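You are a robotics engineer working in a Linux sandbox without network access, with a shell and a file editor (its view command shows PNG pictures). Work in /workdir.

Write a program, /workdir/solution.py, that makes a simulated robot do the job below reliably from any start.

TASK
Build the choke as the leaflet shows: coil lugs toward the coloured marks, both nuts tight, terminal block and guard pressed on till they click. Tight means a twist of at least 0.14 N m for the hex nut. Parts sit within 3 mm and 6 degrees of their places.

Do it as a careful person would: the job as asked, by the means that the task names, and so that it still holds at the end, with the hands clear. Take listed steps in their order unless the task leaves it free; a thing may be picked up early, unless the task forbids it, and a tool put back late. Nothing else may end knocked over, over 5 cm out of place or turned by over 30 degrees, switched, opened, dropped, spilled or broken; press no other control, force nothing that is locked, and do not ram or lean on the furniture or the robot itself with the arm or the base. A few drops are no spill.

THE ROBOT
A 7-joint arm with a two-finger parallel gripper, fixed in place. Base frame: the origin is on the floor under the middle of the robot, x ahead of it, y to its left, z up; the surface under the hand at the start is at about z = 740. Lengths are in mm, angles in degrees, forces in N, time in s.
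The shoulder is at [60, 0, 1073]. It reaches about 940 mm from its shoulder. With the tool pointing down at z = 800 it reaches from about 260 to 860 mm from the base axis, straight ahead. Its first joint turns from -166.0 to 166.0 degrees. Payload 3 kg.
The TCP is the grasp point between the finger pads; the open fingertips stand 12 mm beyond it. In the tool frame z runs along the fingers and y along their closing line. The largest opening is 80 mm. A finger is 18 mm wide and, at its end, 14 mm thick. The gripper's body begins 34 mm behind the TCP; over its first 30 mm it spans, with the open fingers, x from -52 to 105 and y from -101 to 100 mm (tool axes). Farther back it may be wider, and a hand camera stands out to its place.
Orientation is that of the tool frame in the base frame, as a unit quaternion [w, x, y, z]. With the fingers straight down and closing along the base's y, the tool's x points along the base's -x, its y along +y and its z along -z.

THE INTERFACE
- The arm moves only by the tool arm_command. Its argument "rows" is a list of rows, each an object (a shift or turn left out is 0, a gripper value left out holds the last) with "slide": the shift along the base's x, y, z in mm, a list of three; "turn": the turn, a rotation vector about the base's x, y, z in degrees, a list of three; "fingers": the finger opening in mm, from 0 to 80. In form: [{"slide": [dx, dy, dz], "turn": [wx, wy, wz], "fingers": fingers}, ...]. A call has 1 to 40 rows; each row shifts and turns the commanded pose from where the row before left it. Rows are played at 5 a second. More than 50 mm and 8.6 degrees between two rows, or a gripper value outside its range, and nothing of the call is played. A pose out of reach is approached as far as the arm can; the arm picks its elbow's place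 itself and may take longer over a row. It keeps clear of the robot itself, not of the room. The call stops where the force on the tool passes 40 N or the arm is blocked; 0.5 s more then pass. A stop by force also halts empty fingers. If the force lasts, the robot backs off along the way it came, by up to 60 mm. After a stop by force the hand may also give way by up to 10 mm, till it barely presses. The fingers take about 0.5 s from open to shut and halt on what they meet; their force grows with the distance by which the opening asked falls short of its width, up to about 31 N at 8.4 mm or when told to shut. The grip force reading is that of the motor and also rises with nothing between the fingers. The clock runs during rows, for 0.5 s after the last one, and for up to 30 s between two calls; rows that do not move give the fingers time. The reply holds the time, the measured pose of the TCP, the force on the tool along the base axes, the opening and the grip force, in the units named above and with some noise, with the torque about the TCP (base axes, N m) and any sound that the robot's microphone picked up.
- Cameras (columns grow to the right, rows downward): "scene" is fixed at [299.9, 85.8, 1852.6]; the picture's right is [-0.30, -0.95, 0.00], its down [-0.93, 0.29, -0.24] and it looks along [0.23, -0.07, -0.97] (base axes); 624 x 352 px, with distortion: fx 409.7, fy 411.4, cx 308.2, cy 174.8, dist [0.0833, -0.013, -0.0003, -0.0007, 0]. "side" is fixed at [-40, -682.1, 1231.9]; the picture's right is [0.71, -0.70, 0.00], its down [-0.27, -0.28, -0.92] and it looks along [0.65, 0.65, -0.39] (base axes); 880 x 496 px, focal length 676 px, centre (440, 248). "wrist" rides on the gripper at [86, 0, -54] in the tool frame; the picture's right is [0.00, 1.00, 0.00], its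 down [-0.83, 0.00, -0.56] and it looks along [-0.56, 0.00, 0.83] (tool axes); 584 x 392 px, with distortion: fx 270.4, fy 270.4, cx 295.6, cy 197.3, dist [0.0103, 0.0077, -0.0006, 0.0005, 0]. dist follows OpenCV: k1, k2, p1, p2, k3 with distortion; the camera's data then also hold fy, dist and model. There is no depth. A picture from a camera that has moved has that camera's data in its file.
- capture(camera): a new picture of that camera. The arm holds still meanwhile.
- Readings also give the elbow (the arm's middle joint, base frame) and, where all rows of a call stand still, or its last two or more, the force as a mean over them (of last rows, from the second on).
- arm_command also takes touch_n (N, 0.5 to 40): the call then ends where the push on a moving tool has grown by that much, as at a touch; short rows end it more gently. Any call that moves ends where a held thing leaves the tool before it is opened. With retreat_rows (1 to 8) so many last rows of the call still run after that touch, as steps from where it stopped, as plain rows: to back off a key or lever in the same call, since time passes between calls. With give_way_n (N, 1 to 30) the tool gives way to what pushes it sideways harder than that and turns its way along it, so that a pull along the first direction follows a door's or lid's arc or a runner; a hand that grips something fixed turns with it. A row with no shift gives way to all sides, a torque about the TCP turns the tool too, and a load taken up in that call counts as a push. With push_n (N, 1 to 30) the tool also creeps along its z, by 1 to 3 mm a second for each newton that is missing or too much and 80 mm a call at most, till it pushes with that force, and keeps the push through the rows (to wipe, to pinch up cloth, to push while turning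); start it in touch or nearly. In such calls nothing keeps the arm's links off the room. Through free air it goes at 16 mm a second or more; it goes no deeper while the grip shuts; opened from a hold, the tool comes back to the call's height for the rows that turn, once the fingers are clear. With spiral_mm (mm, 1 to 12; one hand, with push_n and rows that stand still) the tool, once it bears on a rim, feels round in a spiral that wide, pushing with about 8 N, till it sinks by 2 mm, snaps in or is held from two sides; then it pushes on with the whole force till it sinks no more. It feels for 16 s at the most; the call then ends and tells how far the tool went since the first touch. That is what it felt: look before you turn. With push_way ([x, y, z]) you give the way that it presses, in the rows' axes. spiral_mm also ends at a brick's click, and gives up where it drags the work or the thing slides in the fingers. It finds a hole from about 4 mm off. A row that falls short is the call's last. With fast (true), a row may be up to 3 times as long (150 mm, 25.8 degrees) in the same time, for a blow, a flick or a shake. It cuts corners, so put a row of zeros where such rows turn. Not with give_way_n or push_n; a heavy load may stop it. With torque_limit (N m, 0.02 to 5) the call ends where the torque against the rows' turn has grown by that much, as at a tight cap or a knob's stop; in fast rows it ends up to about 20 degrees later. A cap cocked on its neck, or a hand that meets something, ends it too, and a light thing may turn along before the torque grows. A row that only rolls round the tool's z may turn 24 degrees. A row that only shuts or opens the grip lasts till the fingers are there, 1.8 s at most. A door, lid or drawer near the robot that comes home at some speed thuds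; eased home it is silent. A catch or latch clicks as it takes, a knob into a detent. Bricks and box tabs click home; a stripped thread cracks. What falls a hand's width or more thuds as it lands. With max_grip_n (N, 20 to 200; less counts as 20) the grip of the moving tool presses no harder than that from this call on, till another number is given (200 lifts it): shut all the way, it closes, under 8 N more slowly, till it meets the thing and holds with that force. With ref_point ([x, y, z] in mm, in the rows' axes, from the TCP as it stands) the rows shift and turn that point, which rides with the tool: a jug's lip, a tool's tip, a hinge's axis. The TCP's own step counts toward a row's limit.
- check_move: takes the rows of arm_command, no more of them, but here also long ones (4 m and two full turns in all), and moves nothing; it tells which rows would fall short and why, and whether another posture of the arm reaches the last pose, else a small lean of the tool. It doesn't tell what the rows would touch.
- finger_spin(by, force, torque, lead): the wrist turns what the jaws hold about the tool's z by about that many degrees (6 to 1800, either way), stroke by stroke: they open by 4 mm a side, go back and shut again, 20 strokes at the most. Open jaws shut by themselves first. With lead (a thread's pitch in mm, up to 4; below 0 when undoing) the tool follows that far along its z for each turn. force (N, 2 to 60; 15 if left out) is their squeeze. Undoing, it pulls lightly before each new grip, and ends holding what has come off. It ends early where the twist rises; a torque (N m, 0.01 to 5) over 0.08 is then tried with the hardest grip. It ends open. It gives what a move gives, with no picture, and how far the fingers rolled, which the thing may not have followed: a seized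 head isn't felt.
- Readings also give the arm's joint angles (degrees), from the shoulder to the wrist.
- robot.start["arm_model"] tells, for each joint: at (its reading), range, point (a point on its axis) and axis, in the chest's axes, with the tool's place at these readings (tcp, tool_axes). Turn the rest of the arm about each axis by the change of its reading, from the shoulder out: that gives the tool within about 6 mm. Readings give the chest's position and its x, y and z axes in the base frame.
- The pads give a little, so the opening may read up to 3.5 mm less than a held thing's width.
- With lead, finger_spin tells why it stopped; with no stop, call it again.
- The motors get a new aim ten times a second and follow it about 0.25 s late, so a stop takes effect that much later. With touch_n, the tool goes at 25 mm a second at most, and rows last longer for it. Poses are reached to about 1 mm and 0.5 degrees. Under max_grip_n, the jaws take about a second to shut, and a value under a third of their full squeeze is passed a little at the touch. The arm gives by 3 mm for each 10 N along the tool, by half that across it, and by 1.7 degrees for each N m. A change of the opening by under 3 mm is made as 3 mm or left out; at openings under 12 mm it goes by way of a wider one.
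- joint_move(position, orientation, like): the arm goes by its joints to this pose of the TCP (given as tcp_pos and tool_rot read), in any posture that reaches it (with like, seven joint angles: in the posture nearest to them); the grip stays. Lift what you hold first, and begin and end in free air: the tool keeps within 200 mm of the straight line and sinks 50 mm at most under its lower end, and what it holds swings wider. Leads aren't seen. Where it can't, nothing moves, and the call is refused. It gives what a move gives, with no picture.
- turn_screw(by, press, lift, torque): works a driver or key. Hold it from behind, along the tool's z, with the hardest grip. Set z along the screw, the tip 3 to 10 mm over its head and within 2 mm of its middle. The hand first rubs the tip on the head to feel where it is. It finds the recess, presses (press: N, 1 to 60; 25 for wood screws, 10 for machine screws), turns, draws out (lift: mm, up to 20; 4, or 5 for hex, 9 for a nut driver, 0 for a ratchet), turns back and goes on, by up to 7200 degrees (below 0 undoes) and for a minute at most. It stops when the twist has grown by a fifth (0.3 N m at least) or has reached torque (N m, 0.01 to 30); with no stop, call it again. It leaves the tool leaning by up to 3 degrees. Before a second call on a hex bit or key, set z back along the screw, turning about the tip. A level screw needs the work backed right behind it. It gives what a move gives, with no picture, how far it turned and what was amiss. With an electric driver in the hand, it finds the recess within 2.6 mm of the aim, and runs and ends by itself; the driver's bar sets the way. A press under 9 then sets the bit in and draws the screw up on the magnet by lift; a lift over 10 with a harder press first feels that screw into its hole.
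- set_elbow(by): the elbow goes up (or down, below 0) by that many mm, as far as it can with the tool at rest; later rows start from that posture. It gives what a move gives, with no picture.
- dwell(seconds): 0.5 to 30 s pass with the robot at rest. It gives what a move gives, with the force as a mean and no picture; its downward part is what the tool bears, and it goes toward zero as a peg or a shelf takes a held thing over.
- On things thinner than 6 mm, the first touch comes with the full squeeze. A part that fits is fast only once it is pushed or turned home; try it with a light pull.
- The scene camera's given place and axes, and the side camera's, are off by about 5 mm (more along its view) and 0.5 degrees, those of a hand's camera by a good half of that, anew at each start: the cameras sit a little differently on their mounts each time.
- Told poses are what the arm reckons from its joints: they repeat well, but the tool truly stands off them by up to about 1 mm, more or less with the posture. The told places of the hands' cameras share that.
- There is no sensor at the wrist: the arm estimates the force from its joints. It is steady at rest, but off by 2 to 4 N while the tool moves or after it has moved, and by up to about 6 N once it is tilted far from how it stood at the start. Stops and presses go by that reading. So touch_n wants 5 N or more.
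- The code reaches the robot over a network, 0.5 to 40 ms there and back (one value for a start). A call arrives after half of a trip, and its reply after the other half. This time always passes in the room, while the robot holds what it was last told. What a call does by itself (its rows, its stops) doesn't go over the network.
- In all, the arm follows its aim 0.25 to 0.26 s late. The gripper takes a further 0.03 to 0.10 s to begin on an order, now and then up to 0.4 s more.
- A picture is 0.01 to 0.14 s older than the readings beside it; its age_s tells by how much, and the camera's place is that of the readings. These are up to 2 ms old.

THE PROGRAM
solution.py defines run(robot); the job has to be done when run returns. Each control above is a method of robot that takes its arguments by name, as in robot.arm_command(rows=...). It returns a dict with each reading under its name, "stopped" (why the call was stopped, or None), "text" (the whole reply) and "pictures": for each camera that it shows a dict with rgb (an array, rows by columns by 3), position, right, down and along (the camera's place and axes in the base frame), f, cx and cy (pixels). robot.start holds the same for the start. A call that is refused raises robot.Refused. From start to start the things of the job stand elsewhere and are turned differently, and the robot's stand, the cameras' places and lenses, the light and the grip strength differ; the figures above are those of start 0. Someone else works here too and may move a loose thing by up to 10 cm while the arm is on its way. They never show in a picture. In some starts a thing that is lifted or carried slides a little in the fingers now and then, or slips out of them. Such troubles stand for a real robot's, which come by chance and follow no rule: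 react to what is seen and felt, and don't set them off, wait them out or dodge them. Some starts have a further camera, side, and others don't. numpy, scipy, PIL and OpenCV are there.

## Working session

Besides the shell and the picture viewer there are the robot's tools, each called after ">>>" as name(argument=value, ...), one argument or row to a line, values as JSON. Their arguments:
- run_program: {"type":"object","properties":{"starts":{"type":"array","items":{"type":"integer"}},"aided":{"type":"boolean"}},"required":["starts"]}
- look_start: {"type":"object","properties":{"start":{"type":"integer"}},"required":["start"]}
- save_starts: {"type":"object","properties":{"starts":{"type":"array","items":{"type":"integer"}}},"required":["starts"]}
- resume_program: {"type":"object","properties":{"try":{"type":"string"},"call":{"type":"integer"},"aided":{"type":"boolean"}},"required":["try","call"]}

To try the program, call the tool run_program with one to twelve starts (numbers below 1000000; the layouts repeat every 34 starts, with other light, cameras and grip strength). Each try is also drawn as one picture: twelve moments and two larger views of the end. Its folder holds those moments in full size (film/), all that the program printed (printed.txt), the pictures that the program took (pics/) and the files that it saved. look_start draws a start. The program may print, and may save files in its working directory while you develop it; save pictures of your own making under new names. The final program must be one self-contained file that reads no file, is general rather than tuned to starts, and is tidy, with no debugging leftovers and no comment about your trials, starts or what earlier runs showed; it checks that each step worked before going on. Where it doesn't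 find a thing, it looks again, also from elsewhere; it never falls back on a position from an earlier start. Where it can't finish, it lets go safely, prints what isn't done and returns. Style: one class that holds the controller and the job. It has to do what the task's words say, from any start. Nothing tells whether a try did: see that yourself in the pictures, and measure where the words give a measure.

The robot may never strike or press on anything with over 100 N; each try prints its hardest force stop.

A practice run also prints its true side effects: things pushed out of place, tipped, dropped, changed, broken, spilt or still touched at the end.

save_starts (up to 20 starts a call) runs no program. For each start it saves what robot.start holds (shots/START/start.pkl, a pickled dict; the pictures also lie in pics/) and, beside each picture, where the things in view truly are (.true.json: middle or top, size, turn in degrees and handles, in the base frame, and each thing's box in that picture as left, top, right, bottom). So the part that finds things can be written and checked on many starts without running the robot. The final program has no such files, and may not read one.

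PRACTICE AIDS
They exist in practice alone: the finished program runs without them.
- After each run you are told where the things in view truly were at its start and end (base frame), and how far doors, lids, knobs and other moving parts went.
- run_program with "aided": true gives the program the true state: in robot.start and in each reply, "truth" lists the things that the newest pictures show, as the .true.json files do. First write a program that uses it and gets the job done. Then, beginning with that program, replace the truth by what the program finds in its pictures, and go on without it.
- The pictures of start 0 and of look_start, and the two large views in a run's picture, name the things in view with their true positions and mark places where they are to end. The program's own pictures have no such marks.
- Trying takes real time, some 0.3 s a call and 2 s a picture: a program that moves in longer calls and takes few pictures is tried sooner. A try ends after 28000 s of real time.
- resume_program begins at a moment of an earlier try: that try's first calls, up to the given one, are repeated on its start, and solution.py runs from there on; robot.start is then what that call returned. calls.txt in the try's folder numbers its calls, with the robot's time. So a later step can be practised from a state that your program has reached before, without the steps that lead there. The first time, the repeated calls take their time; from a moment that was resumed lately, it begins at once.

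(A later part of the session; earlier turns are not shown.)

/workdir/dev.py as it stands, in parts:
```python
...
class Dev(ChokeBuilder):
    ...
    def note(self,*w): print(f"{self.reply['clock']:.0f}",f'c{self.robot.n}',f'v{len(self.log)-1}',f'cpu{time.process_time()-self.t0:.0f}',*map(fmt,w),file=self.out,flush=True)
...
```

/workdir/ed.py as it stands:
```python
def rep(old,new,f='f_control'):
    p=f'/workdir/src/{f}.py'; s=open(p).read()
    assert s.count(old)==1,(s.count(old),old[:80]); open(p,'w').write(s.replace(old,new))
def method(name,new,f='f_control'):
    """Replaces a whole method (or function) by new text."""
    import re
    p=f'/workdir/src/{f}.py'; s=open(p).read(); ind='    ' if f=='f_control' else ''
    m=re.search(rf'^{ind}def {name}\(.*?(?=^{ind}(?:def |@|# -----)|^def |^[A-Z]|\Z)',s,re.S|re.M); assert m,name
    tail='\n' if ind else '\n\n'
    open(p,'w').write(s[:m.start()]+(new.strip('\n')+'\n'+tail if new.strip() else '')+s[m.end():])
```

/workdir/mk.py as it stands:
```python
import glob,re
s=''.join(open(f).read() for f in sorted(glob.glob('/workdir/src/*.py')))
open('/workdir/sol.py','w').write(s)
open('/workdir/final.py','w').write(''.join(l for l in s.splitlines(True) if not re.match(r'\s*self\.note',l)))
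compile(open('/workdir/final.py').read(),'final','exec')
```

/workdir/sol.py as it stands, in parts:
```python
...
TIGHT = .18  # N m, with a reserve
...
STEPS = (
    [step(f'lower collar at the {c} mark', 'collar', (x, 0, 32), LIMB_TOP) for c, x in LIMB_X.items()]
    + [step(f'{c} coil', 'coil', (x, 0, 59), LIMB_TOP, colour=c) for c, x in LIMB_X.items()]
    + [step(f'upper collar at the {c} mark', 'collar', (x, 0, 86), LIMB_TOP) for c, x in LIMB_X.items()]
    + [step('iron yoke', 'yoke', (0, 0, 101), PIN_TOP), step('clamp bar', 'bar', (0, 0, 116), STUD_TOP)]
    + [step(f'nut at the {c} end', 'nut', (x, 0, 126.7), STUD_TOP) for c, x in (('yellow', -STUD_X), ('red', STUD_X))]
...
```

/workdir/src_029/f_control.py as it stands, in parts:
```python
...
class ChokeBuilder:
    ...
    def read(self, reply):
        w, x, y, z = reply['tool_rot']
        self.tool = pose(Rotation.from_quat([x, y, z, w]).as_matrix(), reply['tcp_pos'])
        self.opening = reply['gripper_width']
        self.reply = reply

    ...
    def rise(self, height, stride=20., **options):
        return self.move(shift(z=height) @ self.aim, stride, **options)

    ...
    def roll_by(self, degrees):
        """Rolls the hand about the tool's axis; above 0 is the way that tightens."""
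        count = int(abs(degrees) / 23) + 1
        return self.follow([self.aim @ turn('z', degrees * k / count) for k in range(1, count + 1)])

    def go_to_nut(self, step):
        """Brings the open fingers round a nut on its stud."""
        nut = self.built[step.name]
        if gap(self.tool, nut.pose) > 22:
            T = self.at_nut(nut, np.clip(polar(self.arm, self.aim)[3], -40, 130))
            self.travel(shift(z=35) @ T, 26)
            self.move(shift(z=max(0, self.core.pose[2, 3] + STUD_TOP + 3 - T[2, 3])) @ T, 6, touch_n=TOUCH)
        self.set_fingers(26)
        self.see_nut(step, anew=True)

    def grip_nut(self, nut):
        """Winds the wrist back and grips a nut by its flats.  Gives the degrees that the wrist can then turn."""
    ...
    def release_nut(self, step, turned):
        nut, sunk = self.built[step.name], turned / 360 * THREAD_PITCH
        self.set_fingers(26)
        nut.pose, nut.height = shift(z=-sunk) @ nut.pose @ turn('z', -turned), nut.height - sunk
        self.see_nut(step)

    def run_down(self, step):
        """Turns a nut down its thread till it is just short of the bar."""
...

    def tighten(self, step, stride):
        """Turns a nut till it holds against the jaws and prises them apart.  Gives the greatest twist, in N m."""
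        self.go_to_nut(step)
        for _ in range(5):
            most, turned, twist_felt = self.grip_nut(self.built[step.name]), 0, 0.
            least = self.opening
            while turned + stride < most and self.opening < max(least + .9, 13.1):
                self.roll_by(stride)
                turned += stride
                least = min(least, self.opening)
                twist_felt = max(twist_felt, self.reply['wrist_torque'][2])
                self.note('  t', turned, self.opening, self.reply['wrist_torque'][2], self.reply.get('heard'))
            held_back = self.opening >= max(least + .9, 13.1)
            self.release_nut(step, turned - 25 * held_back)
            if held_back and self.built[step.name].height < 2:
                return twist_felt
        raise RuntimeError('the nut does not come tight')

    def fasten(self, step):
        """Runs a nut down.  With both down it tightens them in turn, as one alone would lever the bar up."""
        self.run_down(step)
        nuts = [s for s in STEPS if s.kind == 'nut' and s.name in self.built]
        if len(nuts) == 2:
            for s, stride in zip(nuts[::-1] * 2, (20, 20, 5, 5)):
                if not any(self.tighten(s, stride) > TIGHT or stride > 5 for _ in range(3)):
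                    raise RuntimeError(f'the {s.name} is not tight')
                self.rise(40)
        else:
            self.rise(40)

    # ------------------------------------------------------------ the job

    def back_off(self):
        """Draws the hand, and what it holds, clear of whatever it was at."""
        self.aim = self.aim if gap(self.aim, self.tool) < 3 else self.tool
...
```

>>> run_program(
  starts=[112,113,114,115,116,117,118,119,120,121,122,123],
  aided=false,
)

```text
start 112: the program ran to its end; ended at 916 s after 606 calls; force stops 0; side effects: none; picture: runs/030_start112/film.png
truly, at the start (base frame, mm): choke core middle [481.0, 379.0, 808.0], turned 130.0 degrees; insulating collar middle [404.0, 688.0, 744.0], turned -166.0 degrees; insulating collar middle [32.0, 583.0, 744.0], turned 52.0 degrees; choke coil middle [205.0, 648.0, 771.0], turned 73.0 degrees; insulating collar middle [164.0, 478.0, 752.0], turned -45.0 degrees; insulating collar middle [356.0, 312.0, 744.0], turned -145.0 degrees; choke coil middle [235.0, 774.0, 768.0], turned 53.0 degrees; insulating collar middle [253.0, 440.0, 752.0], turned 90.0 degrees; insulating collar middle [603.0, 434.0, 744.0], turned 46.0 degrees; choke coil middle [452.0, 567.0, 768.0], turned 28.0 degrees; iron yoke middle [678.0, 186.0, 759.0], turned -45.0 degrees; clamp bar middle [834.0, 232.0, 753.0], turned 83.0 degrees; hex nut middle [675.0, 236.0, 754.0], turned -122.0 degrees; hex nut middle [645.0, 395.0, 746.0], turned -132.0 degrees; terminal block middle [644.0, 62.0, 760.0], turned -17.0 degrees; terminal guard middle [719.0, -64.0, 753.0], turned -175.0 degrees
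truly, at the end (base frame, mm): choke core middle [481.0, 379.0, 808.0], turned 130.0 degrees; insulating collar middle [520.0, 331.0, 826.0], turned -50.0 degrees; insulating collar middle [441.0, 426.0, 826.0], turned -50.0 degrees; choke coil middle [525.0, 334.0, 799.0], turned 130.0 degrees; insulating collar middle [481.0, 379.0, 826.0], turned -50.0 degrees; insulating collar middle [481.0, 379.0, 772.0], turned -49.0 degrees; choke coil middle [484.0, 382.0, 799.0], turned 130.0 degrees; insulating collar middle [442.0, 426.0, 772.0], turned -50.0 degrees; insulating collar middle [521.0, 331.0, 772.0], turned 130.0 degrees; choke coil middle [444.0, 429.0, 799.0], turned 130.0 degrees; iron yoke middle [481.0, 378.0, 842.0], turned -50.0 degrees; clamp bar middle [480.0, 379.0, 860.0], turned 130.0 degrees; hex nut middle [413.0, 459.0, 867.0], turned 117.0 degrees; hex nut middle [549.0, 298.0, 867.0], turned 89.0 degrees; terminal block middle [480.0, 379.0, 873.0], turned -50.0 degrees; terminal guard middle [480.0, 379.0, 882.0], turned -50.0 degrees
The choke is built.

start 113: the program ran to its end; ended at 953 s after 612 calls; force stops 0; side effects: none; picture: runs/030_start113/film.png
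truly, at the start (base frame, mm): choke core middle [513.0, -332.0, 808.0], turned -138.0 degrees; insulating collar middle [694.0, 114.0, 749.0], turned 115.0 degrees; insulating collar middle [883.0, 1.0, 744.0], turned 174.0 degrees; choke coil middle [666.0, 5.0, 771.0], turned 130.0 degrees; insulating collar middle [658.0, -106.0, 752.0], turned -103.0 degrees; insulating collar middle [783.0, -217.0, 752.0], turned -17.0 degrees; choke coil middle [651.0, -354.0, 763.0], turned 144.0 degrees; insulating collar middle [358.0, -221.0, 744.0], turned 131.0 degrees; insulating collar middle [482.0, -126.0, 744.0], turned 47.0 degrees; choke coil middle [469.0, -231.0, 763.0], turned 7.0 degrees; iron yoke middle [352.0, -499.0, 759.0], turned -170.0 degrees; clamp bar middle [509.0, -552.0, 747.0], turned -140.0 degrees; hex nut middle [266.0, -345.0, 754.0], turned 146.0 degrees; hex nut middle [493.0, -668.0, 746.0], turned -154.0 degrees; terminal block middle [69.0, -531.0, 758.0], turned 159.0 degrees; terminal guard middle [312.0, -384.0, 755.0], turned -156.0 degrees
truly, at the end (base frame, mm): choke core middle [513.0, -332.0, 808.0], turned -138.0 degrees; insulating collar middle [513.0, -332.0, 826.0], turned -138.0 degrees; insulating collar middle [467.0, -373.0, 826.0], turned 42.0 degrees; choke coil middle [556.0, -287.0, 799.0], turned -138.0 degrees; insulating collar middle [467.0, -374.0, 772.0], turned -138.0 degrees; insulating collar middle [559.0, -291.0, 826.0], turned 42.0 degrees; choke coil middle [510.0, -328.0, 799.0], turned -138.0 degrees; insulating collar middle [559.0, -291.0, 772.0], turned 42.0 degrees; insulating collar middle [513.0, -332.0, 772.0], turned -138.0 degrees; choke coil middle [464.0, -370.0, 799.0], turned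 -138.0 degrees; iron yoke middle [513.0, -332.0, 842.0], turned 42.0 degrees; clamp bar middle [514.0, -332.0, 860.0], turned 42.0 degrees; hex nut middle [591.0, -262.0, 867.0], turned 59.0 degrees; hex nut middle [435.0, -402.0, 867.0], turned -92.0 degrees; terminal block middle [514.0, -332.0, 873.0], turned -138.0 degrees; terminal guard middle [514.0, -332.0, 882.0], turned 42.0 degrees
The choke is built.

start 114: the program ran to its end; ended at 1034 s after 672 calls; force stops 0; side effects: none; picture: runs/030_start114/film.png
truly, at the start (base frame, mm): choke core middle [474.0, 290.0, 808.0], turned -45.0 degrees; insulating collar middle [47.0, 480.0, 752.0], turned -145.0 degrees; insulating collar middle [100.0, 391.0, 750.0], turned -148.0 degrees; choke coil middle [242.0, 639.0, 771.0], turned -31.0 degrees; insulating collar middle [304.0, 259.0, 744.0], turned -118.0 degrees; insulating collar middle [224.0, 478.0, 752.0], turned -48.0 degrees; choke coil middle [314.0, 438.0, 771.0], turned 164.0 degrees; insulating collar middle [503.0, 415.0, 744.0], turned -82.0 degrees; insulating collar middle [375.0, 572.0, 749.0], turned -157.0 degrees; choke coil middle [416.0, 498.0, 771.0], turned 2.0 degrees; iron yoke middle [715.0, 138.0, 759.0], turned -53.0 degrees; clamp bar middle [835.0, 83.0, 755.0], turned 35.0 degrees; hex nut middle [456.0, 184.0, 746.0], turned -137.0 degrees; hex nut middle [785.0, -11.0, 754.0], turned 126.0 degrees; terminal block middle [852.0, 184.0, 757.0], turned -165.0 degrees; terminal guard middle [610.0, 328.0, 747.0], turned 138.0 degrees
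truly, at the end (base frame, mm): choke core middle [474.0, 290.0, 808.0], turned -45.0 degrees; insulating collar middle [518.0, 246.0, 826.0], turned 135.0 degrees; insulating collar middle [474.0, 290.0, 826.0], turned 135.0 degrees; choke coil middle [427.0, 331.0, 799.0], turned -45.0 degrees; insulating collar middle [474.0, 290.0, 772.0], turned 135.0 degrees; insulating collar middle [517.0, 246.0, 772.0], turned -45.0 degrees; choke coil middle [471.0, 286.0, 799.0], turned -45.0 degrees; insulating collar middle [430.0, 334.0, 772.0], turned 136.0 degrees; insulating collar middle [430.0, 333.0, 826.0], turned 135.0 degrees; choke coil middle [515.0, 243.0, 799.0], turned -45.0 degrees; iron yoke middle [474.0, 290.0, 842.0], turned 135.0 degrees; clamp bar middle [474.0, 290.0, 860.0], turned -45.0 degrees; hex nut middle [548.0, 216.0, 867.0], turned -174.0 degrees; hex nut middle [399.0, 364.0, 867.0], turned -145.0 degrees; terminal block middle [474.0, 290.0, 873.0], turned 135.0 degrees; terminal guard middle [474.0, 290.0, 882.0], turned -45.0 degrees
yellow coil: the coil slipped out of the fingers
The choke is built.

start 115: the program ran to its end; ended at 941 s after 632 calls; force stops 0; side effects: none; picture: runs/030_start115/film.png
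truly, at the start (base frame, mm): choke core middle [450.0, 481.0, 808.0], turned -30.0 degrees; insulating collar middle [242.0, 642.0, 752.0], turned -75.0 degrees; insulating collar middle [-35.0, 698.0, 744.0], turned 15.0 degrees; choke coil middle [368.0, 828.0, 763.0], turned -51.0 degrees; insulating collar middle [95.0, 549.0, 751.0], turned -125.0 degrees; insulating collar middle [74.0, 783.0, 744.0], turned -46.0 degrees; choke coil middle [231.0, 765.0, 771.0], turned 154.0 degrees; insulating collar middle [432.0, 318.0, 744.0], turned -68.0 degrees; insulating collar middle [390.0, 738.0, 744.0], turned -149.0 degrees; choke coil middle [294.0, 393.0, 763.0], turned 119.0 degrees; iron yoke middle [646.0, 407.0, 759.0], turned -143.0 degrees; clamp bar middle [845.0, 389.0, 747.0], turned -71.0 degrees; hex nut middle [605.0, 163.0, 754.0], turned -64.0 degrees; hex nut middle [627.0, 120.0, 754.0], turned -54.0 degrees; terminal block middle [678.0, 71.0, 759.0], turned 19.0 degrees; terminal guard middle [772.0, 168.0, 754.0], turned -33.0 degrees
truly, at the end (base frame, mm): choke core middle [451.0, 481.0, 808.0], turned -30.0 degrees; insulating collar middle [504.0, 451.0, 772.0], turned -30.0 degrees; insulating collar middle [505.0, 451.0, 826.0], turned 150.0 degrees; choke coil middle [395.0, 509.0, 799.0], turned -30.0 degrees; insulating collar middle [397.0, 513.0, 826.0], turned 150.0 degrees; insulating collar middle [451.0, 482.0, 826.0], turned 150.0 degrees; choke coil middle [449.0, 478.0, 799.0], turned -30.0 degrees; insulating collar middle [397.0, 513.0, 772.0], turned 151.0 degrees; insulating collar middle [451.0, 481.0, 772.0], turned 150.0 degrees; choke coil middle [502.0, 446.0, 799.0], turned -30.0 degrees; iron yoke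 middle [451.0, 482.0, 842.0], turned 150.0 degrees; clamp bar middle [452.0, 482.0, 860.0], turned 150.0 degrees; hex nut middle [360.0, 534.0, 867.0], turned -60.0 degrees; hex nut middle [541.0, 429.0, 866.0], turned -121.0 degrees; terminal block middle [452.0, 482.0, 873.0], turned -30.0 degrees; terminal guard middle [452.0, 482.0, 882.0], turned 150.0 degrees
lower collar at the green mark: the collar caught on its way down
The choke is built.

start 116: the program ran to its end; ended at 901 s after 612 calls; force stops 1, the hardest at 44 N; side effects: none; picture: runs/030_start116/film.png
truly, at the start (base frame, mm): choke core middle [421.0, -119.0, 808.0], turned 168.0 degrees; insulating collar middle [361.0, 243.0, 752.0], turned -141.0 degrees; insulating collar middle [489.0, 183.0, 752.0], turned -70.0 degrees; choke coil middle [635.0, 140.0, 767.0], turned 80.0 degrees; insulating collar middle [291.0, 80.0, 749.0], turned 117.0 degrees; insulating collar middle [604.0, -31.0, 744.0], turned -83.0 degrees; choke coil middle [626.0, 226.0, 769.0], turned -122.0 degrees; insulating collar middle [453.0, 269.0, 752.0], turned 36.0 degrees; insulating collar middle [528.0, 425.0, 744.0], turned 128.0 degrees; choke coil middle [527.0, 59.0, 769.0], turned -111.0 degrees; iron yoke middle [639.0, -222.0, 757.0], turned -101.0 degrees; clamp bar middle [684.0, -378.0, 753.0], turned 164.0 degrees; hex nut middle [483.0, -378.0, 754.0], turned -148.0 degrees; hex nut middle [401.0, -461.0, 754.0], turned 35.0 degrees; terminal block middle [390.0, -558.0, 752.0], turned 168.0 degrees; terminal guard middle [570.0, -252.0, 755.0], turned 79.0 degrees
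truly, at the end (base frame, mm): choke core middle [421.0, -119.0, 808.0], turned 168.0 degrees; insulating collar middle [361.0, -106.0, 772.0], turned 168.0 degrees; insulating collar middle [420.0, -119.0, 772.0], turned 168.0 degrees; choke coil middle [482.0, -127.0, 799.0], turned 168.0 degrees; insulating collar middle [360.0, -106.0, 826.0], turned -12.0 degrees; insulating collar middle [481.0, -132.0, 772.0], turned -12.0 degrees; choke coil middle [421.0, -115.0, 799.0], turned 168.0 degrees; insulating collar middle [481.0, -132.0, 826.0], turned -12.0 degrees; insulating collar middle [420.0, -119.0, 826.0], turned 168.0 degrees; choke coil middle [361.0, -101.0, 799.0], turned 168.0 degrees; iron yoke middle [420.0, -119.0, 842.0], turned -12.0 degrees; clamp bar middle [420.0, -119.0, 860.0], turned 168.0 degrees; hex nut middle [523.0, -141.0, 867.0], turned 63.0 degrees; hex nut middle [318.0, -97.0, 867.0], turned 94.0 degrees; terminal block middle [420.0, -119.0, 873.0], turned 168.0 degrees; terminal guard middle [420.0, -119.0, 882.0], turned 168.0 degrees
The choke is built.

start 117: the program ran to its end; ended at 1079 s after 680 calls; force stops 0; side effects: none; picture: runs/030_start117/film.png
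truly, at the start (base frame, mm): choke core middle [374.0, 388.0, 808.0], turned -48.0 degrees; insulating collar middle [246.0, 319.0, 744.0], turned -91.0 degrees; insulating collar middle [43.0, 671.0, 752.0], turned 121.0 degrees; choke coil middle [125.0, 841.0, 763.0], turned 44.0 degrees; insulating collar middle [280.0, 763.0, 744.0], turned 98.0 degrees; insulating collar middle [59.0, 479.0, 752.0], turned -47.0 degrees; choke coil middle [275.0, 642.0, 771.0], turned 81.0 degrees; insulating collar middle [121.0, 405.0, 752.0], turned 109.0 degrees; insulating collar middle [224.0, 531.0, 752.0], turned -168.0 degrees; choke coil middle [-5.0, 611.0, 771.0], turned -44.0 degrees; iron yoke middle [657.0, 221.0, 759.0], turned -65.0 degrees; clamp bar middle [409.0, 212.0, 754.0], turned 137.0 degrees; hex nut middle [730.0, 124.0, 754.0], turned 156.0 degrees; hex nut middle [553.0, 471.0, 746.0], turned 170.0 degrees; terminal block middle [410.0, 505.0, 752.0], turned -55.0 degrees; terminal guard middle [497.0, 436.0, 747.0], turned -28.0 degrees
truly, at the end (base frame, mm): choke core middle [374.0, 388.0, 808.0], turned -48.0 degrees; insulating collar middle [332.0, 434.0, 772.0], turned 133.0 degrees; insulating collar middle [374.0, 388.0, 826.0], turned -48.0 degrees; choke coil middle [329.0, 431.0, 799.0], turned -48.0 degrees; insulating collar middle [416.0, 343.0, 826.0], turned 133.0 degrees; insulating collar middle [332.0, 434.0, 826.0], turned 132.0 degrees; choke coil middle [371.0, 385.0, 799.0], turned -48.0 degrees; insulating collar middle [416.0, 343.0, 772.0], turned 132.0 degrees; insulating collar middle [374.0, 388.0, 772.0], turned 132.0 degrees; choke coil middle [413.0, 340.0, 799.0], turned -48.0 degrees; iron yoke middle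 [374.0, 388.0, 842.0], turned 133.0 degrees; clamp bar middle [374.0, 388.0, 860.0], turned -48.0 degrees; hex nut middle [445.0, 311.0, 867.0], turned -63.0 degrees; hex nut middle [303.0, 466.0, 867.0], turned -150.0 degrees; terminal block middle [374.0, 388.0, 873.0], turned 132.0 degrees; terminal guard middle [374.0, 388.0, 882.0], turned 132.0 degrees
green coil: the coil slipped out of the fingers
red coil: the coil slipped out of the fingers
The choke is built.

start 118: the program ran to its end; ended at 967 s after 614 calls; force stops 0; side effects: none; picture: runs/030_start118/film.png
truly, at the start (base frame, mm): choke core middle [426.0, 503.0, 808.0], turned -43.0 degrees; insulating collar middle [15.0, 804.0, 744.0], turned -64.0 degrees; insulating collar middle [279.0, 792.0, 750.0], turned -67.0 degrees; choke coil middle [131.0, 839.0, 770.0], turned 112.0 degrees; insulating collar middle [73.0, 625.0, 752.0], turned -163.0 degrees; insulating collar middle [-35.0, 675.0, 750.0], turned -169.0 degrees; choke coil middle [454.0, 645.0, 763.0], turned 114.0 degrees; insulating collar middle [280.0, 477.0, 744.0], turned 35.0 degrees; insulating collar middle [96.0, 721.0, 752.0], turned -146.0 degrees; choke coil middle [341.0, 735.0, 768.0], turned 27.0 degrees; iron yoke middle [680.0, 454.0, 751.0], turned -55.0 degrees; clamp bar middle [660.0, 85.0, 754.0], turned -38.0 degrees; hex nut middle [709.0, 211.0, 754.0], turned -171.0 degrees; hex nut middle [536.0, 538.0, 746.0], turned -64.0 degrees; terminal block middle [663.0, 280.0, 760.0], turned -37.0 degrees; terminal guard middle [366.0, 375.0, 747.0], turned 145.0 degrees
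truly, at the end (base frame, mm): choke core middle [426.0, 502.0, 808.0], turned -43.0 degrees; insulating collar middle [472.0, 461.0, 826.0], turned 137.0 degrees; insulating collar middle [427.0, 503.0, 826.0], turned 137.0 degrees; choke coil middle [378.0, 541.0, 799.0], turned -43.0 degrees; insulating collar middle [427.0, 503.0, 772.0], turned 137.0 degrees; insulating collar middle [381.0, 545.0, 826.0], turned 137.0 degrees; choke coil middle [424.0, 499.0, 799.0], turned -42.0 degrees; insulating collar middle [381.0, 545.0, 772.0], turned -42.0 degrees; insulating collar middle [472.0, 461.0, 772.0], turned -43.0 degrees; choke coil middle [469.0, 457.0, 799.0], turned -43.0 degrees; iron yoke middle [426.0, 503.0, 842.0], turned 137.0 degrees; clamp bar middle [426.0, 503.0, 860.0], turned 137.0 degrees; hex nut middle [504.0, 431.0, 867.0], turned 175.0 degrees; hex nut middle [349.0, 574.0, 867.0], turned -84.0 degrees; terminal block middle [426.0, 503.0, 873.0], turned 137.0 degrees; terminal guard middle [426.0, 503.0, 882.0], turned -43.0 degrees
The choke is built.

start 119: the program ran to its end; ended at 973 s after 632 calls; force stops 0; side effects: none; picture: runs/030_start119/film.png
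truly, at the start (base frame, mm): choke core middle [334.0, 434.0, 808.0], turned -46.0 degrees; insulating collar middle [-83.0, 702.0, 744.0], turned 118.0 degrees; insulating collar middle [206.0, 623.0, 752.0], turned -43.0 degrees; choke coil middle [311.0, 590.0, 766.0], turned 39.0 degrees; insulating collar middle [-16.0, 581.0, 752.0], turned -96.0 degrees; insulating collar middle [254.0, 751.0, 744.0], turned 59.0 degrees; choke coil middle [63.0, 641.0, 771.0], turned -138.0 degrees; insulating collar middle [174.0, 428.0, 744.0], turned 56.0 degrees; insulating collar middle [165.0, 801.0, 749.0], turned 89.0 degrees; choke coil middle [303.0, 344.0, 763.0], turned -137.0 degrees; iron yoke middle [571.0, 414.0, 751.0], turned 134.0 degrees; clamp bar middle [633.0, 47.0, 753.0], turned 19.0 degrees; hex nut middle [591.0, 149.0, 754.0], turned 56.0 degrees; hex nut middle [307.0, 239.0, 746.0], turned 81.0 degrees; terminal block middle [531.0, 304.0, 760.0], turned -41.0 degrees; terminal guard middle [233.0, 288.0, 747.0], turned -42.0 degrees
truly, at the end (base frame, mm): choke core middle [334.0, 434.0, 808.0], turned -46.0 degrees; insulating collar middle [378.0, 390.0, 826.0], turned 134.0 degrees; insulating collar middle [335.0, 434.0, 772.0], turned 134.0 degrees; choke coil middle [288.0, 475.0, 799.0], turned -46.0 degrees; insulating collar middle [291.0, 478.0, 826.0], turned -45.0 degrees; insulating collar middle [378.0, 390.0, 772.0], turned 135.0 degrees; choke coil middle [331.0, 431.0, 799.0], turned -44.0 degrees; insulating collar middle [291.0, 478.0, 772.0], turned -45.0 degrees; insulating collar middle [334.0, 434.0, 826.0], turned -46.0 degrees; choke coil middle [375.0, 387.0, 799.0], turned -46.0 degrees; iron yoke middle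 [334.0, 434.0, 842.0], turned -45.0 degrees; clamp bar middle [335.0, 434.0, 860.0], turned -46.0 degrees; hex nut middle [261.0, 509.0, 867.0], turned 91.0 degrees; hex nut middle [408.0, 359.0, 867.0], turned -60.0 degrees; terminal block middle [335.0, 434.0, 873.0], turned 134.0 degrees; terminal guard middle [335.0, 434.0, 882.0], turned 134.0 degrees
lower collar at the yellow mark: the fingers missed the collar
The choke is built.

start 120: the program ran to its end; ended at 939 s after 633 calls; force stops 0; side effects: none; picture: runs/030_start120/film.png
truly, at the start (base frame, mm): choke core middle [494.0, 441.0, 808.0], turned -89.0 degrees; insulating collar middle [245.0, 619.0, 752.0], turned -176.0 degrees; insulating collar middle [64.0, 667.0, 749.0], turned 130.0 degrees; choke coil middle [203.0, 697.0, 771.0], turned -52.0 degrees; insulating collar middle [340.0, 647.0, 749.0], turned 128.0 degrees; insulating collar middle [-30.0, 606.0, 749.0], turned -83.0 degrees; choke coil middle [140.0, 762.0, 763.0], turned 35.0 degrees; insulating collar middle [225.0, 454.0, 752.0], turned 97.0 degrees; insulating collar middle [339.0, 518.0, 751.0], turned 44.0 degrees; choke coil middle [329.0, 792.0, 763.0], turned 138.0 degrees; iron yoke middle [724.0, 159.0, 759.0], turned -42.0 degrees; clamp bar middle [601.0, 139.0, 755.0], turned 135.0 degrees; hex nut middle [414.0, 304.0, 746.0], turned 36.0 degrees; hex nut middle [471.0, 168.0, 754.0], turned 115.0 degrees; terminal block middle [342.0, 279.0, 752.0], turned 179.0 degrees; terminal guard middle [682.0, -25.0, 752.0], turned -114.0 degrees
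truly, at the end (base frame, mm): choke core middle [493.0, 441.0, 808.0], turned -89.0 degrees; insulating collar middle [493.0, 504.0, 826.0], turned -89.0 degrees; insulating collar middle [494.0, 442.0, 826.0], turned 91.0 degrees; choke coil middle [488.0, 503.0, 799.0], turned -89.0 degrees; insulating collar middle [494.0, 442.0, 772.0], turned 91.0 degrees; insulating collar middle [495.0, 379.0, 826.0], turned -89.0 degrees; choke coil middle [489.0, 441.0, 799.0], turned -89.0 degrees; insulating collar middle [494.0, 380.0, 772.0], turned 91.0 degrees; insulating collar middle [493.0, 503.0, 772.0], turned 89.0 degrees; choke coil middle [490.0, 379.0, 799.0], turned -89.0 degrees; iron yoke middle [494.0, 442.0, 842.0], turned -89.0 degrees; clamp bar middle [494.0, 442.0, 860.0], turned 91.0 degrees; hex nut middle [492.0, 546.0, 867.0], turned 49.0 degrees; hex nut middle [495.0, 336.0, 867.0], turned 17.0 degrees; terminal block middle [494.0, 442.0, 873.0], turned -89.0 degrees; terminal guard middle [494.0, 442.0, 882.0], turned -89.0 degrees
nut at the yellow end: the fingers missed the nut
The choke is built.

start 121: the program ran to its end; ended at 999 s after 651 calls; force stops 0; side effects: none; picture: runs/030_start121/film.png
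truly, at the start (base frame, mm): choke core middle [530.0, -12.0, 808.0], turned -171.0 degrees; insulating collar middle [452.0, 339.0, 752.0], turned -138.0 degrees; insulating collar middle [457.0, 507.0, 751.0], turned -73.0 degrees; choke coil middle [632.0, 228.0, 768.0], turned -77.0 degrees; insulating collar middle [303.0, 362.0, 751.0], turned -107.0 degrees; insulating collar middle [353.0, 139.0, 744.0], turned 88.0 degrees; choke coil middle [601.0, 461.0, 771.0], turned -155.0 degrees; insulating collar middle [663.0, 356.0, 744.0], turned 150.0 degrees; insulating collar middle [314.0, 556.0, 744.0], turned -136.0 degrees; choke coil middle [442.0, 223.0, 770.0], turned 135.0 degrees; iron yoke middle [529.0, -219.0, 759.0], turned -89.0 degrees; clamp bar middle [577.0, -266.0, 755.0], turned -95.0 degrees; hex nut middle [390.0, -145.0, 754.0], turned -119.0 degrees; hex nut middle [479.0, -382.0, 754.0], turned 101.0 degrees; terminal block middle [453.0, -186.0, 760.0], turned -95.0 degrees; terminal guard middle [452.0, -308.0, 755.0], turned 107.0 degrees
truly, at the end (base frame, mm): choke core middle [530.0, -11.0, 808.0], turned -171.0 degrees; insulating collar middle [530.0, -11.0, 772.0], turned -171.0 degrees; insulating collar middle [591.0, -1.0, 826.0], turned 9.0 degrees; choke coil middle [590.0, 3.0, 799.0], turned -171.0 degrees; insulating collar middle [530.0, -12.0, 826.0], turned 9.0 degrees; insulating collar middle [591.0, -2.0, 772.0], turned -171.0 degrees; choke coil middle [530.0, -7.0, 799.0], turned -171.0 degrees; insulating collar middle [469.0, -21.0, 772.0], turned 9.0 degrees; insulating collar middle [469.0, -21.0, 826.0], turned -171.0 degrees; choke coil middle [468.0, -17.0, 799.0], turned -171.0 degrees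; iron yoke middle [530.0, -11.0, 842.0], turned 9.0 degrees; clamp bar middle [530.0, -12.0, 860.0], turned 9.0 degrees; hex nut middle [426.0, -28.0, 867.0], turned -65.0 degrees; hex nut middle [633.0, 5.0, 867.0], turned -33.0 degrees; terminal block middle [530.0, -12.0, 873.0], turned 9.0 degrees; terminal guard middle [530.0, -12.0, 882.0], turned -171.0 degrees
upper collar at the yellow mark: the collar slipped out of the fingers
upper collar at the yellow mark: the collar slipped out of the fingers
The choke is built.

start 122: the program ran to its end; ended at 954 s after 637 calls; force stops 0; side effects: none; picture: runs/030_start122/film.png
truly, at the start (base frame, mm): choke core middle [389.0, -297.0, 808.0], turned -136.0 degrees; insulating collar middle [753.0, -283.0, 744.0], turned -39.0 degrees; insulating collar middle [655.0, 140.0, 744.0], turned 148.0 degrees; choke coil middle [406.0, -59.0, 771.0], turned 120.0 degrees; insulating collar middle [667.0, 31.0, 751.0], turned -81.0 degrees; insulating collar middle [534.0, -357.0, 744.0], turned -120.0 degrees; choke coil middle [349.0, -153.0, 763.0], turned 40.0 degrees; insulating collar middle [296.0, -240.0, 744.0], turned -81.0 degrees; insulating collar middle [625.0, -145.0, 752.0], turned 150.0 degrees; choke coil middle [489.0, -106.0, 771.0], turned 166.0 degrees; iron yoke middle [240.0, -495.0, 759.0], turned -135.0 degrees; clamp bar middle [132.0, -575.0, 755.0], turned -58.0 degrees; hex nut middle [71.0, -636.0, 746.0], turned -140.0 degrees; hex nut middle [487.0, -447.0, 746.0], turned -56.0 degrees; terminal block middle [209.0, -264.0, 752.0], turned 127.0 degrees; terminal guard middle [140.0, -451.0, 755.0], turned 141.0 degrees
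truly, at the end (base frame, mm): choke core middle [388.0, -297.0, 808.0], turned -137.0 degrees; insulating collar middle [433.0, -255.0, 826.0], turned 43.0 degrees; insulating collar middle [344.0, -340.0, 826.0], turned 43.0 degrees; choke coil middle [430.0, -251.0, 799.0], turned -137.0 degrees; insulating collar middle [388.0, -298.0, 826.0], turned 43.0 degrees; insulating collar middle [388.0, -297.0, 772.0], turned 43.0 degrees; choke coil middle [386.0, -294.0, 799.0], turned -137.0 degrees; insulating collar middle [433.0, -255.0, 772.0], turned -137.0 degrees; insulating collar middle [344.0, -340.0, 772.0], turned 43.0 degrees; choke coil middle [340.0, -337.0, 799.0], turned -137.0 degrees; iron yoke middle [388.0, -298.0, 842.0], turned 43.0 degrees; clamp bar middle [389.0, -298.0, 860.0], turned 43.0 degrees; hex nut middle [312.0, -370.0, 867.0], turned -88.0 degrees; hex nut middle [465.0, -225.0, 867.0], turned -56.0 degrees; terminal block middle [389.0, -298.0, 873.0], turned -137.0 degrees; terminal guard middle [389.0, -298.0, 882.0], turned -137.0 degrees
The choke is built.

start 123: the program ran to its end; ended at 1013 s after 638 calls; force stops 0; side effects: none; picture: runs/030_start123/film.png
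truly, at the start (base frame, mm): choke core middle [487.0, -64.0, 808.0], turned -96.0 degrees; insulating collar middle [389.0, 365.0, 749.0], turned 0.0 degrees; insulating collar middle [686.0, 264.0, 744.0], turned 166.0 degrees; choke coil middle [475.0, 306.0, 771.0], turned -136.0 degrees; insulating collar middle [306.0, 184.0, 751.0], turned -14.0 degrees; insulating collar middle [569.0, 173.0, 752.0], turned -171.0 degrees; choke coil middle [344.0, 277.0, 771.0], turned -108.0 degrees; insulating collar middle [372.0, 43.0, 744.0], turned -27.0 degrees; insulating collar middle [548.0, 417.0, 744.0], turned -23.0 degrees; choke coil middle [629.0, 22.0, 763.0], turned -144.0 degrees; iron yoke middle [327.0, -231.0, 751.0], turned 23.0 degrees; clamp bar middle [438.0, -386.0, 755.0], turned -82.0 degrees; hex nut middle [761.0, -348.0, 746.0], turned 31.0 degrees; hex nut middle [616.0, -133.0, 746.0], turned -144.0 degrees; terminal block middle [336.0, -111.0, 752.0], turned 176.0 degrees; terminal guard middle [642.0, -352.0, 752.0], turned 172.0 degrees
truly, at the end (base frame, mm): choke core middle [486.0, -64.0, 808.0], turned -96.0 degrees; insulating collar middle [480.0, -125.0, 772.0], turned 85.0 degrees; insulating collar middle [487.0, -64.0, 772.0], turned -97.0 degrees; choke coil middle [489.0, -2.0, 799.0], turned -96.0 degrees; insulating collar middle [480.0, -125.0, 826.0], turned -96.0 degrees; insulating collar middle [493.0, -3.0, 772.0], turned 84.0 degrees; choke coil middle [482.0, -64.0, 799.0], turned -96.0 degrees; insulating collar middle [486.0, -64.0, 826.0], turned 84.0 degrees; insulating collar middle [493.0, -2.0, 826.0], turned 84.0 degrees; choke coil middle [476.0, -125.0, 799.0], turned -96.0 degrees; iron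 yoke middle [486.0, -64.0, 842.0], turned -96.0 degrees; clamp bar middle [487.0, -64.0, 860.0], turned 84.0 degrees; hex nut middle [475.0, -168.0, 867.0], turned -107.0 degrees; hex nut middle [497.0, 40.0, 867.0], turned 165.0 degrees; terminal block middle [487.0, -64.0, 873.0], turned -96.0 degrees; terminal guard middle [487.0, -64.0, 882.0], turned -96.0 degrees
iron yoke: the yoke caught on its way down
The choke is built.
```

```bash
cd /workdir
cat > tw.py <<'E'
"""per run: greatest twist in each tightening, clicks"""
import glob,re,sys
for f in sorted(glob.glob(f'runs/{sys.argv[1]}_*/notes.txt')):
    out=[];cur=None;clicks=[];step=''
    for l in open(f):
        w=l.split()
        if len(w)<5: continue
        if w[4]=='STEP': step=w[-1]
        if w[4]=='t': cur=max(cur or 0,float(w[7]))
        elif cur is not None and w[4]!='heard': out.append(cur); cur=None
        if w[4]=='heard': clicks.append(step+':'+' '.join(w[5:])[:18])
    print(f[14:-10],out,[c for c in clicks])
E
python tw.py 030 | cut -c1-190
for s in 115 119 120 123; do echo == $s; grep -B5 SETBACK runs/030_start$s/notes.txt | cut -c1-170; done; echo == 116; grep -B3 -A2 "stop .*pass\|stop .*40" runs/030_start116/notes.txt | cut -c1-190 | head -14
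```

```text
112 [0.23, 0.2, 0.31, 0.19] ['block:snap', 'guard:snap']
113 [0.13, 0.35, 0.29, 0.35] ['block:snap', 'guard:snap']
114 [0.21, 0.15, 0.3, 0.32] ['block:snap', 'guard:snap']
115 [0.19, 0.21, 0.28, 0.39, 0.44] ['block:snap', 'guard:snap']
116 [0.22, 0.22, 0.28, 0.3] ['block:snap', 'guard:snap']
117 [0.24, 0.24, 0.32, 0.32] ['block:snap', 'guard:snap']
118 [0.33, 0.43, 0.54, 0.52] ['block:snap', 'guard:snap']
119 [0.52, 0.34, 0.43, 0.51] ['block:snap', 'guard:snap']
120 [0.29, 0.14, 0.37, 0.29] ['block:snap', 'guard:snap']
121 [0.26, 0.39, 0.43, 0.37] ['block:snap', 'guard:snap']
122 [0.07, 0.2, 0.19, 0.1, 0.2] ['block:snap', 'guard:snap']
123 [0.17, 0.24, 0.34, 0.4] ['block:snap', 'guard:snap']
== 115
133 c75 v28 cpu22 in hand [-0.07 -0.   -0.01 -0.24 -0.07  0.16] 0.56
134 c76 v28 cpu22 settle [ 0.44  0.55  0.27 -0.3  -0.11 -0.2 ]
136 c77 v28 cpu22 settle [-0.26  0.15  0.47 -0.16  0.1   0.17]
137 c78 v28 cpu22 stop stopped in row 3: changed by as much as was asked [450.3 481.6 843.8] (0.50 0.50 0.40) [ 49.  30.   4. 112. -19.  37. -82.]
137 c78 v28 cpu22 insert lower collar at the green mark [ 0.16 -0.55 62.53  0.16 -0.1  -0.17] lift 27.47 (0.50 0.50 0.40)
137 c78 v28 cpu22 SETBACK the collar caught on its way down
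== 119
48 c32 v15 cpu19 STEP lower collar at the yellow mark
67 c34 v16 cpu19 inspect collar None [-0.11  0.07  0.45  0.14 -0.16  0.35] 0.75 ((1.00 0.36) (1.00 0.36))
67 c34 v16 cpu20 direct (52 10 66 3.11)
70 c36 v17 cpu20 before grasp [ 0.09 -0.08  0.02  0.   -0.03 -0.07] 0.71
75 c40 v17 cpu20 grip 0.00 31.60
75 c40 v17 cpu20 SETBACK the fingers missed the collar
== 120
514 c333 v95 cpu45 STEP nut at the yellow end
518 c335 v96 cpu45 inspect nut None [ 0.08 -0.08  0.61 -0.04 -0.05 -0.31] 0.72 ((1.00 0.31) (1.00 0.30))
518 c335 v96 cpu46 direct (13 0 27 3.19)
521 c337 v97 cpu46 before grasp [-0.34 -0.23  0.37  0.01 -0.    0.13] 0.72
526 c341 v97 cpu46 grip 0.00 30.50
526 c341 v97 cpu46 SETBACK the fingers missed the nut
== 123
539 c314 v88 cpu42 settle [-0.06 -0.31 -1.05  0.14  0.18 -0.14]
540 c315 v88 cpu42 stop stopped in row 5: changed by as much as was asked [487.3 -64.4 846.7] (0.50 -0.60 -3.10) [-20.   8.  10. 148.  24.  28.  64.]
540 c315 v88 cpu42 insert iron yoke [ 0.16 -0.59  3.15  0.27 -0.12  0.15] lift 0 (0.50 -0.60 -3.10)
546 c316 v88 cpu42 stop stopped in row 3: it sank and bears again, or is held from two sides [487.  -65.1 847.1] (2.10 1.50 -5.00) [-19.   8.   9. 148.  24.  28.  65.]
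546 c316 v88 cpu42 spiral [-0.14 -1.29  3.55  0.2   0.03 -0.41] 0]] stopped in row 3: it sank and bears again, or is held from two sides; the commanded pose is now the me
546 c316 v88 cpu42 SETBACK the yoke caught on its way down
== 116
180 c112 v37 cpu25 direct None
180 c112 v37 cpu25 move coil (48 0 62 [0. 0. 1.] [ 19.86 507.03 787.98 -29.86  -0.     0.  ])
184 c114 v38 cpu26 before grasp [ 0.01  0.29  0.08  0.13 -0.01  0.06] 0.81
190 c118 v38 cpu26 stop stopped in row 1: passed its limit at 44 N (the readings are from after the stop) [634.4 142.7 785.6] (0.70 -1.00 1.00) [  5.  38.   9. 108.  -5.  44.  27.]
191 c119 v38 cpu26 grip 47.90 40.40
203 c127 v39 cpu28 inspect coil yellow [ 0.01  0.31 -0.35 -0.49 -0.61  0.07] 0.80 ((1.00 0.48) (1.00 0.48) (-0.15 0.23))
--
446 c285 v81 cpu40 in hand [ 0.07  0.01 -0.03  0.   -0.02 -0.  ] 0.71
448 c286 v81 cpu40 settle [ 0.49  0.44 -0.46  0.04 -0.05  0.19]
449 c287 v81 cpu40 settle [ 0.09  0.24 -0.26  0.03 -0.05 -0.38]
451 c288 v81 cpu40 stop stopped in row 5: changed by as much as was asked [ 361.5 -105.9  835.2] (1.30 0.80 0.40) [ -8.  -4. -13. 170.  -4.  14.  -5.]
451 c288 v81 cpu40 insert upper collar at the red mark [ 0.51 -0.44  0.26 -0.05 -0.07  0.27] lift 0.00 (1.30 0.80 0.40)
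454 c292 v82 cpu41 seated [ 0.26 -0.55  0.13  0.41 -1.31  0.43] 0.89 0.89
--
```

```bash
cd /workdir; cat > x.py <<'E'
import sys
for s in (122,112,113):
    seq=[];print(s)
    for l in open(f'runs/030_start{s}/notes.txt'):
        w=l.split()
        if len(w)<5: continue
        if w[4]=='grip': g=w[5:7]
        if w[4]=='t': seq.append(f'{float(w[6]):.1f}/{float(w[7]):.2f}')
        elif seq and w[4]!='heard': print(' ',g,len(seq),' '.join(seq[:3]),'...',' '.join(seq[-7:]),'|',' '.join(w[4:])[-34:]); seq=[]
E
python x.py
```

```text
122
  ['12.50', '31.70'] 11 12.5/-0.12 12.5/-0.15 12.5/-0.24 ... 12.5/-0.06 12.5/-0.16 12.5/-0.21 12.5/-0.24 12.5/-0.01 12.8/0.07 13.9/-0.13 | 0.25 0.25 0.36 -161.41] 0.76 -0.04
  ['12.50', '31.60'] 8 12.5/-0.32 12.5/-0.17 12.5/-0.04 ... 12.5/-0.17 12.5/-0.04 12.5/-0.17 12.5/-0.21 12.5/0.03 12.8/0.20 13.9/-0.07 |  0.39 0.32 0.21 -126.39] 0.73 0.08
  ['12.50', '31.80'] 3 12.8/0.19 13.0/0.14 13.6/0.02 ... 12.8/0.19 13.0/0.14 13.6/0.02 | 0.26 -0.02 -0.04 18.87] 0.74 -0.01
  ['12.50', '31.70'] 3 12.8/0.10 13.0/-0.08 13.6/0.08 ... 12.8/0.10 13.0/-0.08 13.6/0.08 |  0.14 -0.19 -0.38 51.45] 0.67 0.12
  ['12.50', '31.60'] 3 12.8/0.12 13.0/0.20 13.6/-0.02 ... 12.8/0.12 13.0/0.20 13.6/-0.02 | 8 0.15 0.01 -0.27 -9.09] 0.70 0.15
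112
  ['12.40', '36.80'] 9 12.4/-0.02 12.4/-0.09 12.4/-0.01 ... 12.4/-0.01 12.4/-0.08 12.4/-0.06 12.4/-0.04 12.4/0.05 12.4/0.23 13.9/0.13 | 0.36 -0.63 -0.3 -102.56] 0.69 0.01
  ['12.40', '36.80'] 8 12.4/0.00 12.4/-0.02 12.4/-0.03 ... 12.4/-0.02 12.4/-0.03 12.4/-0.04 12.4/-0.03 12.4/0.11 12.7/0.20 13.9/0.04 | .45 -0.12 -0.25 -129.89] 0.71 0.08
  ['12.40', '36.80'] 3 12.4/0.31 13.0/0.19 13.3/0.17 ... 12.4/0.31 13.0/0.19 13.3/0.17 | 9 0.33 0.09 -0.05 17.54] 0.73 0.05
  ['12.40', '36.50'] 3 12.7/0.17 13.0/0.19 13.3/0.07 ... 12.7/0.17 13.0/0.19 13.3/0.07 |  0.69 0.11 -0.09 -10.73] 0.67 0.12
113
  ['12.20', '40.30'] 11 12.2/-0.04 12.2/-0.05 12.2/0.01 ... 12.2/-0.04 12.2/-0.10 12.2/-0.01 12.2/-0.05 12.2/-0.02 12.2/0.00 13.6/0.13 | 0.08 0.17 0.21 -163.6 ] 0.70 -0.00
  ['12.20', '39.70'] 8 12.2/0.01 12.2/0.09 12.2/0.02 ... 12.2/0.09 12.2/0.02 12.2/-0.05 12.2/0.08 12.2/0.10 12.6/0.35 13.6/0.19 | 0.58 -0.24 0.25 -132.62] 0.71 0.08
  ['12.20', '40.10'] 3 12.6/0.29 12.9/0.17 13.6/0.17 ... 12.6/0.29 12.9/0.17 13.6/0.17 | 0.1 0.68 0.01 -0. 15.62] 0.76 0.03
  ['12.20', '40.20'] 3 12.6/0.35 12.9/0.29 13.3/0.19 ... 12.6/0.35 12.9/0.29 13.3/0.19 |  0.73 -0.09 -0.07 46.55] 0.76 0.12
```

```bash
cd /workdir; cat > x.py <<'E'
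import glob,re,numpy as np,collections
n=0;ev=[]
for f in sorted(glob.glob('runs/02[0-3]*/notes.txt')+glob.glob('runs/03*/notes.txt')):
    n+=1; L=open(f).read().splitlines(); step='';dirty=False
    for i,l in enumerate(L):
        w=l.split()
        if len(w)<5: continue
        if w[4]=='STEP':
            if ' '.join(w[5:])!=step: dirty=False
            step=' '.join(w[5:])
        if 'slipped' in l or w[4] in('push','move'): dirty=True
        hit=None
        if w[4]=='gone' or re.search(r'grip 0\.\d\d ',l) or 'not where it was' in l: hit=w[4]
        m=re.search(r'inspect \w+ \w+ \[(.*?)\] ([\d.]+)',l)
        if m and (np.linalg.norm(np.array(m[1].split(),float)[:2])>25 or float(m[2])<.3): hit='inspect'
        if hit and not dirty:
            ev.append(f"{f[14:-10]}(L{int(f[14:-10])%34}) t={w[0]} {step} [{hit}]"); break
print(n,len(ev)); print('\n'.join(ev))
E
python x.py
```

```text
60 16
11(L11) t=374 green coil [inspect]
12(L12) t=422 iron yoke [inspect]
15(L15) t=439 iron yoke [inspect]
17(L17) t=403 upper collar at the green mark [gone]
7(L7) t=104 lower collar at the green mark [grip]
19(L19) t=889 terminal guard [gone]
21(L21) t=196 yellow coil [inspect]
23(L23) t=170 lower collar at the red mark [gone]
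24(L24) t=480 iron yoke [inspect]
25(L25) t=306 red coil [grip]
30(L30) t=147 lower collar at the red mark [gone]
33(L33) t=74 lower collar at the yellow mark [gone]
11(L11) t=859 terminal block [gone]
31(L31) t=371 upper collar at the green mark [grip]
119(L17) t=75 lower collar at the yellow mark [grip]
120(L18) t=526 nut at the yellow end [grip]
```

```bash
cd /workdir; export OMP_NUM_THREADS=1 OPENBLAS_NUM_THREADS=1; cat > x.py <<'E'
from ed import *
method('tighten','''
    def tighten(self, step, stride):
        """Turns a nut till it holds against the jaws and prises them apart.  Gives the greatest twist read, in N m."""
        self.go_to_nut(step)
        for _ in range(5):
            most, turned, twists = self.grip_nut(self.built[step.name]), 0, []
            least = self.opening
            while turned + stride < most and self.opening < max(least + .9, 13.1):
                twists.append(self.twist_after(stride))
                turned += stride
                least = min(least, self.opening)
                self.note('  t', turned, self.opening, twists[-1], self.reply.get('heard'))
            held_back = self.opening >= max(least + .9, 13.1)
            self.release_nut(step, turned - 25 * held_back)
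            if held_back and self.built[step.name].height < 2:
                return max(twists, default=-np.inf)
        raise RuntimeError('the nut does not come tight')

    def is_tight(self, step):
        """Tightens a nut in small steps, and compares the twist with what the wrist reads while the jaws are open."""
        twist_read = self.tighten(step, 5)
        idle = np.mean([self.twist_after(3) for _ in range(4)])
        self.note('tight', twist_read, idle, twist_read - idle)
        return twist_read - idle > TIGHT
''')
method('fasten','''
    def fasten(self, step):
        """Runs a nut down.  With both down it tightens them in turn, as one alone would lever the bar up."""
        self.run_down(step)
        nuts = [s for s in STEPS[::-1] if s.kind == 'nut' and s.name in self.built]
        if len(nuts) == 1:
            self.rise(40)
            return
        for nut in nuts:
            self.tighten(nut, 20)
            self.rise(40)
        for nut in nuts:
            if not any(self.is_tight(nut) for _ in range(3)):
                raise RuntimeError(f'the {nut.name} is not tight')
            self.rise(40)
''')
rep('''    def go_to_nut(self, step):''','''    def twist_after(self, degrees):
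        """Rolls the hand, and gives the torque against tightening that the wrist then reads."""
        self.roll_by(degrees)
        return self.reply['wrist_torque'][2]

    def go_to_nut(self, step):''')
E
python x.py && python mk.py && python lint.py; cat solution.py
```

```text
classes ['ChokeBuilder']
?? 1524         """Takes note of what the views show to have been moved."""
import sys; sys.path.insert(0,'/workdir')
from dev import run
```

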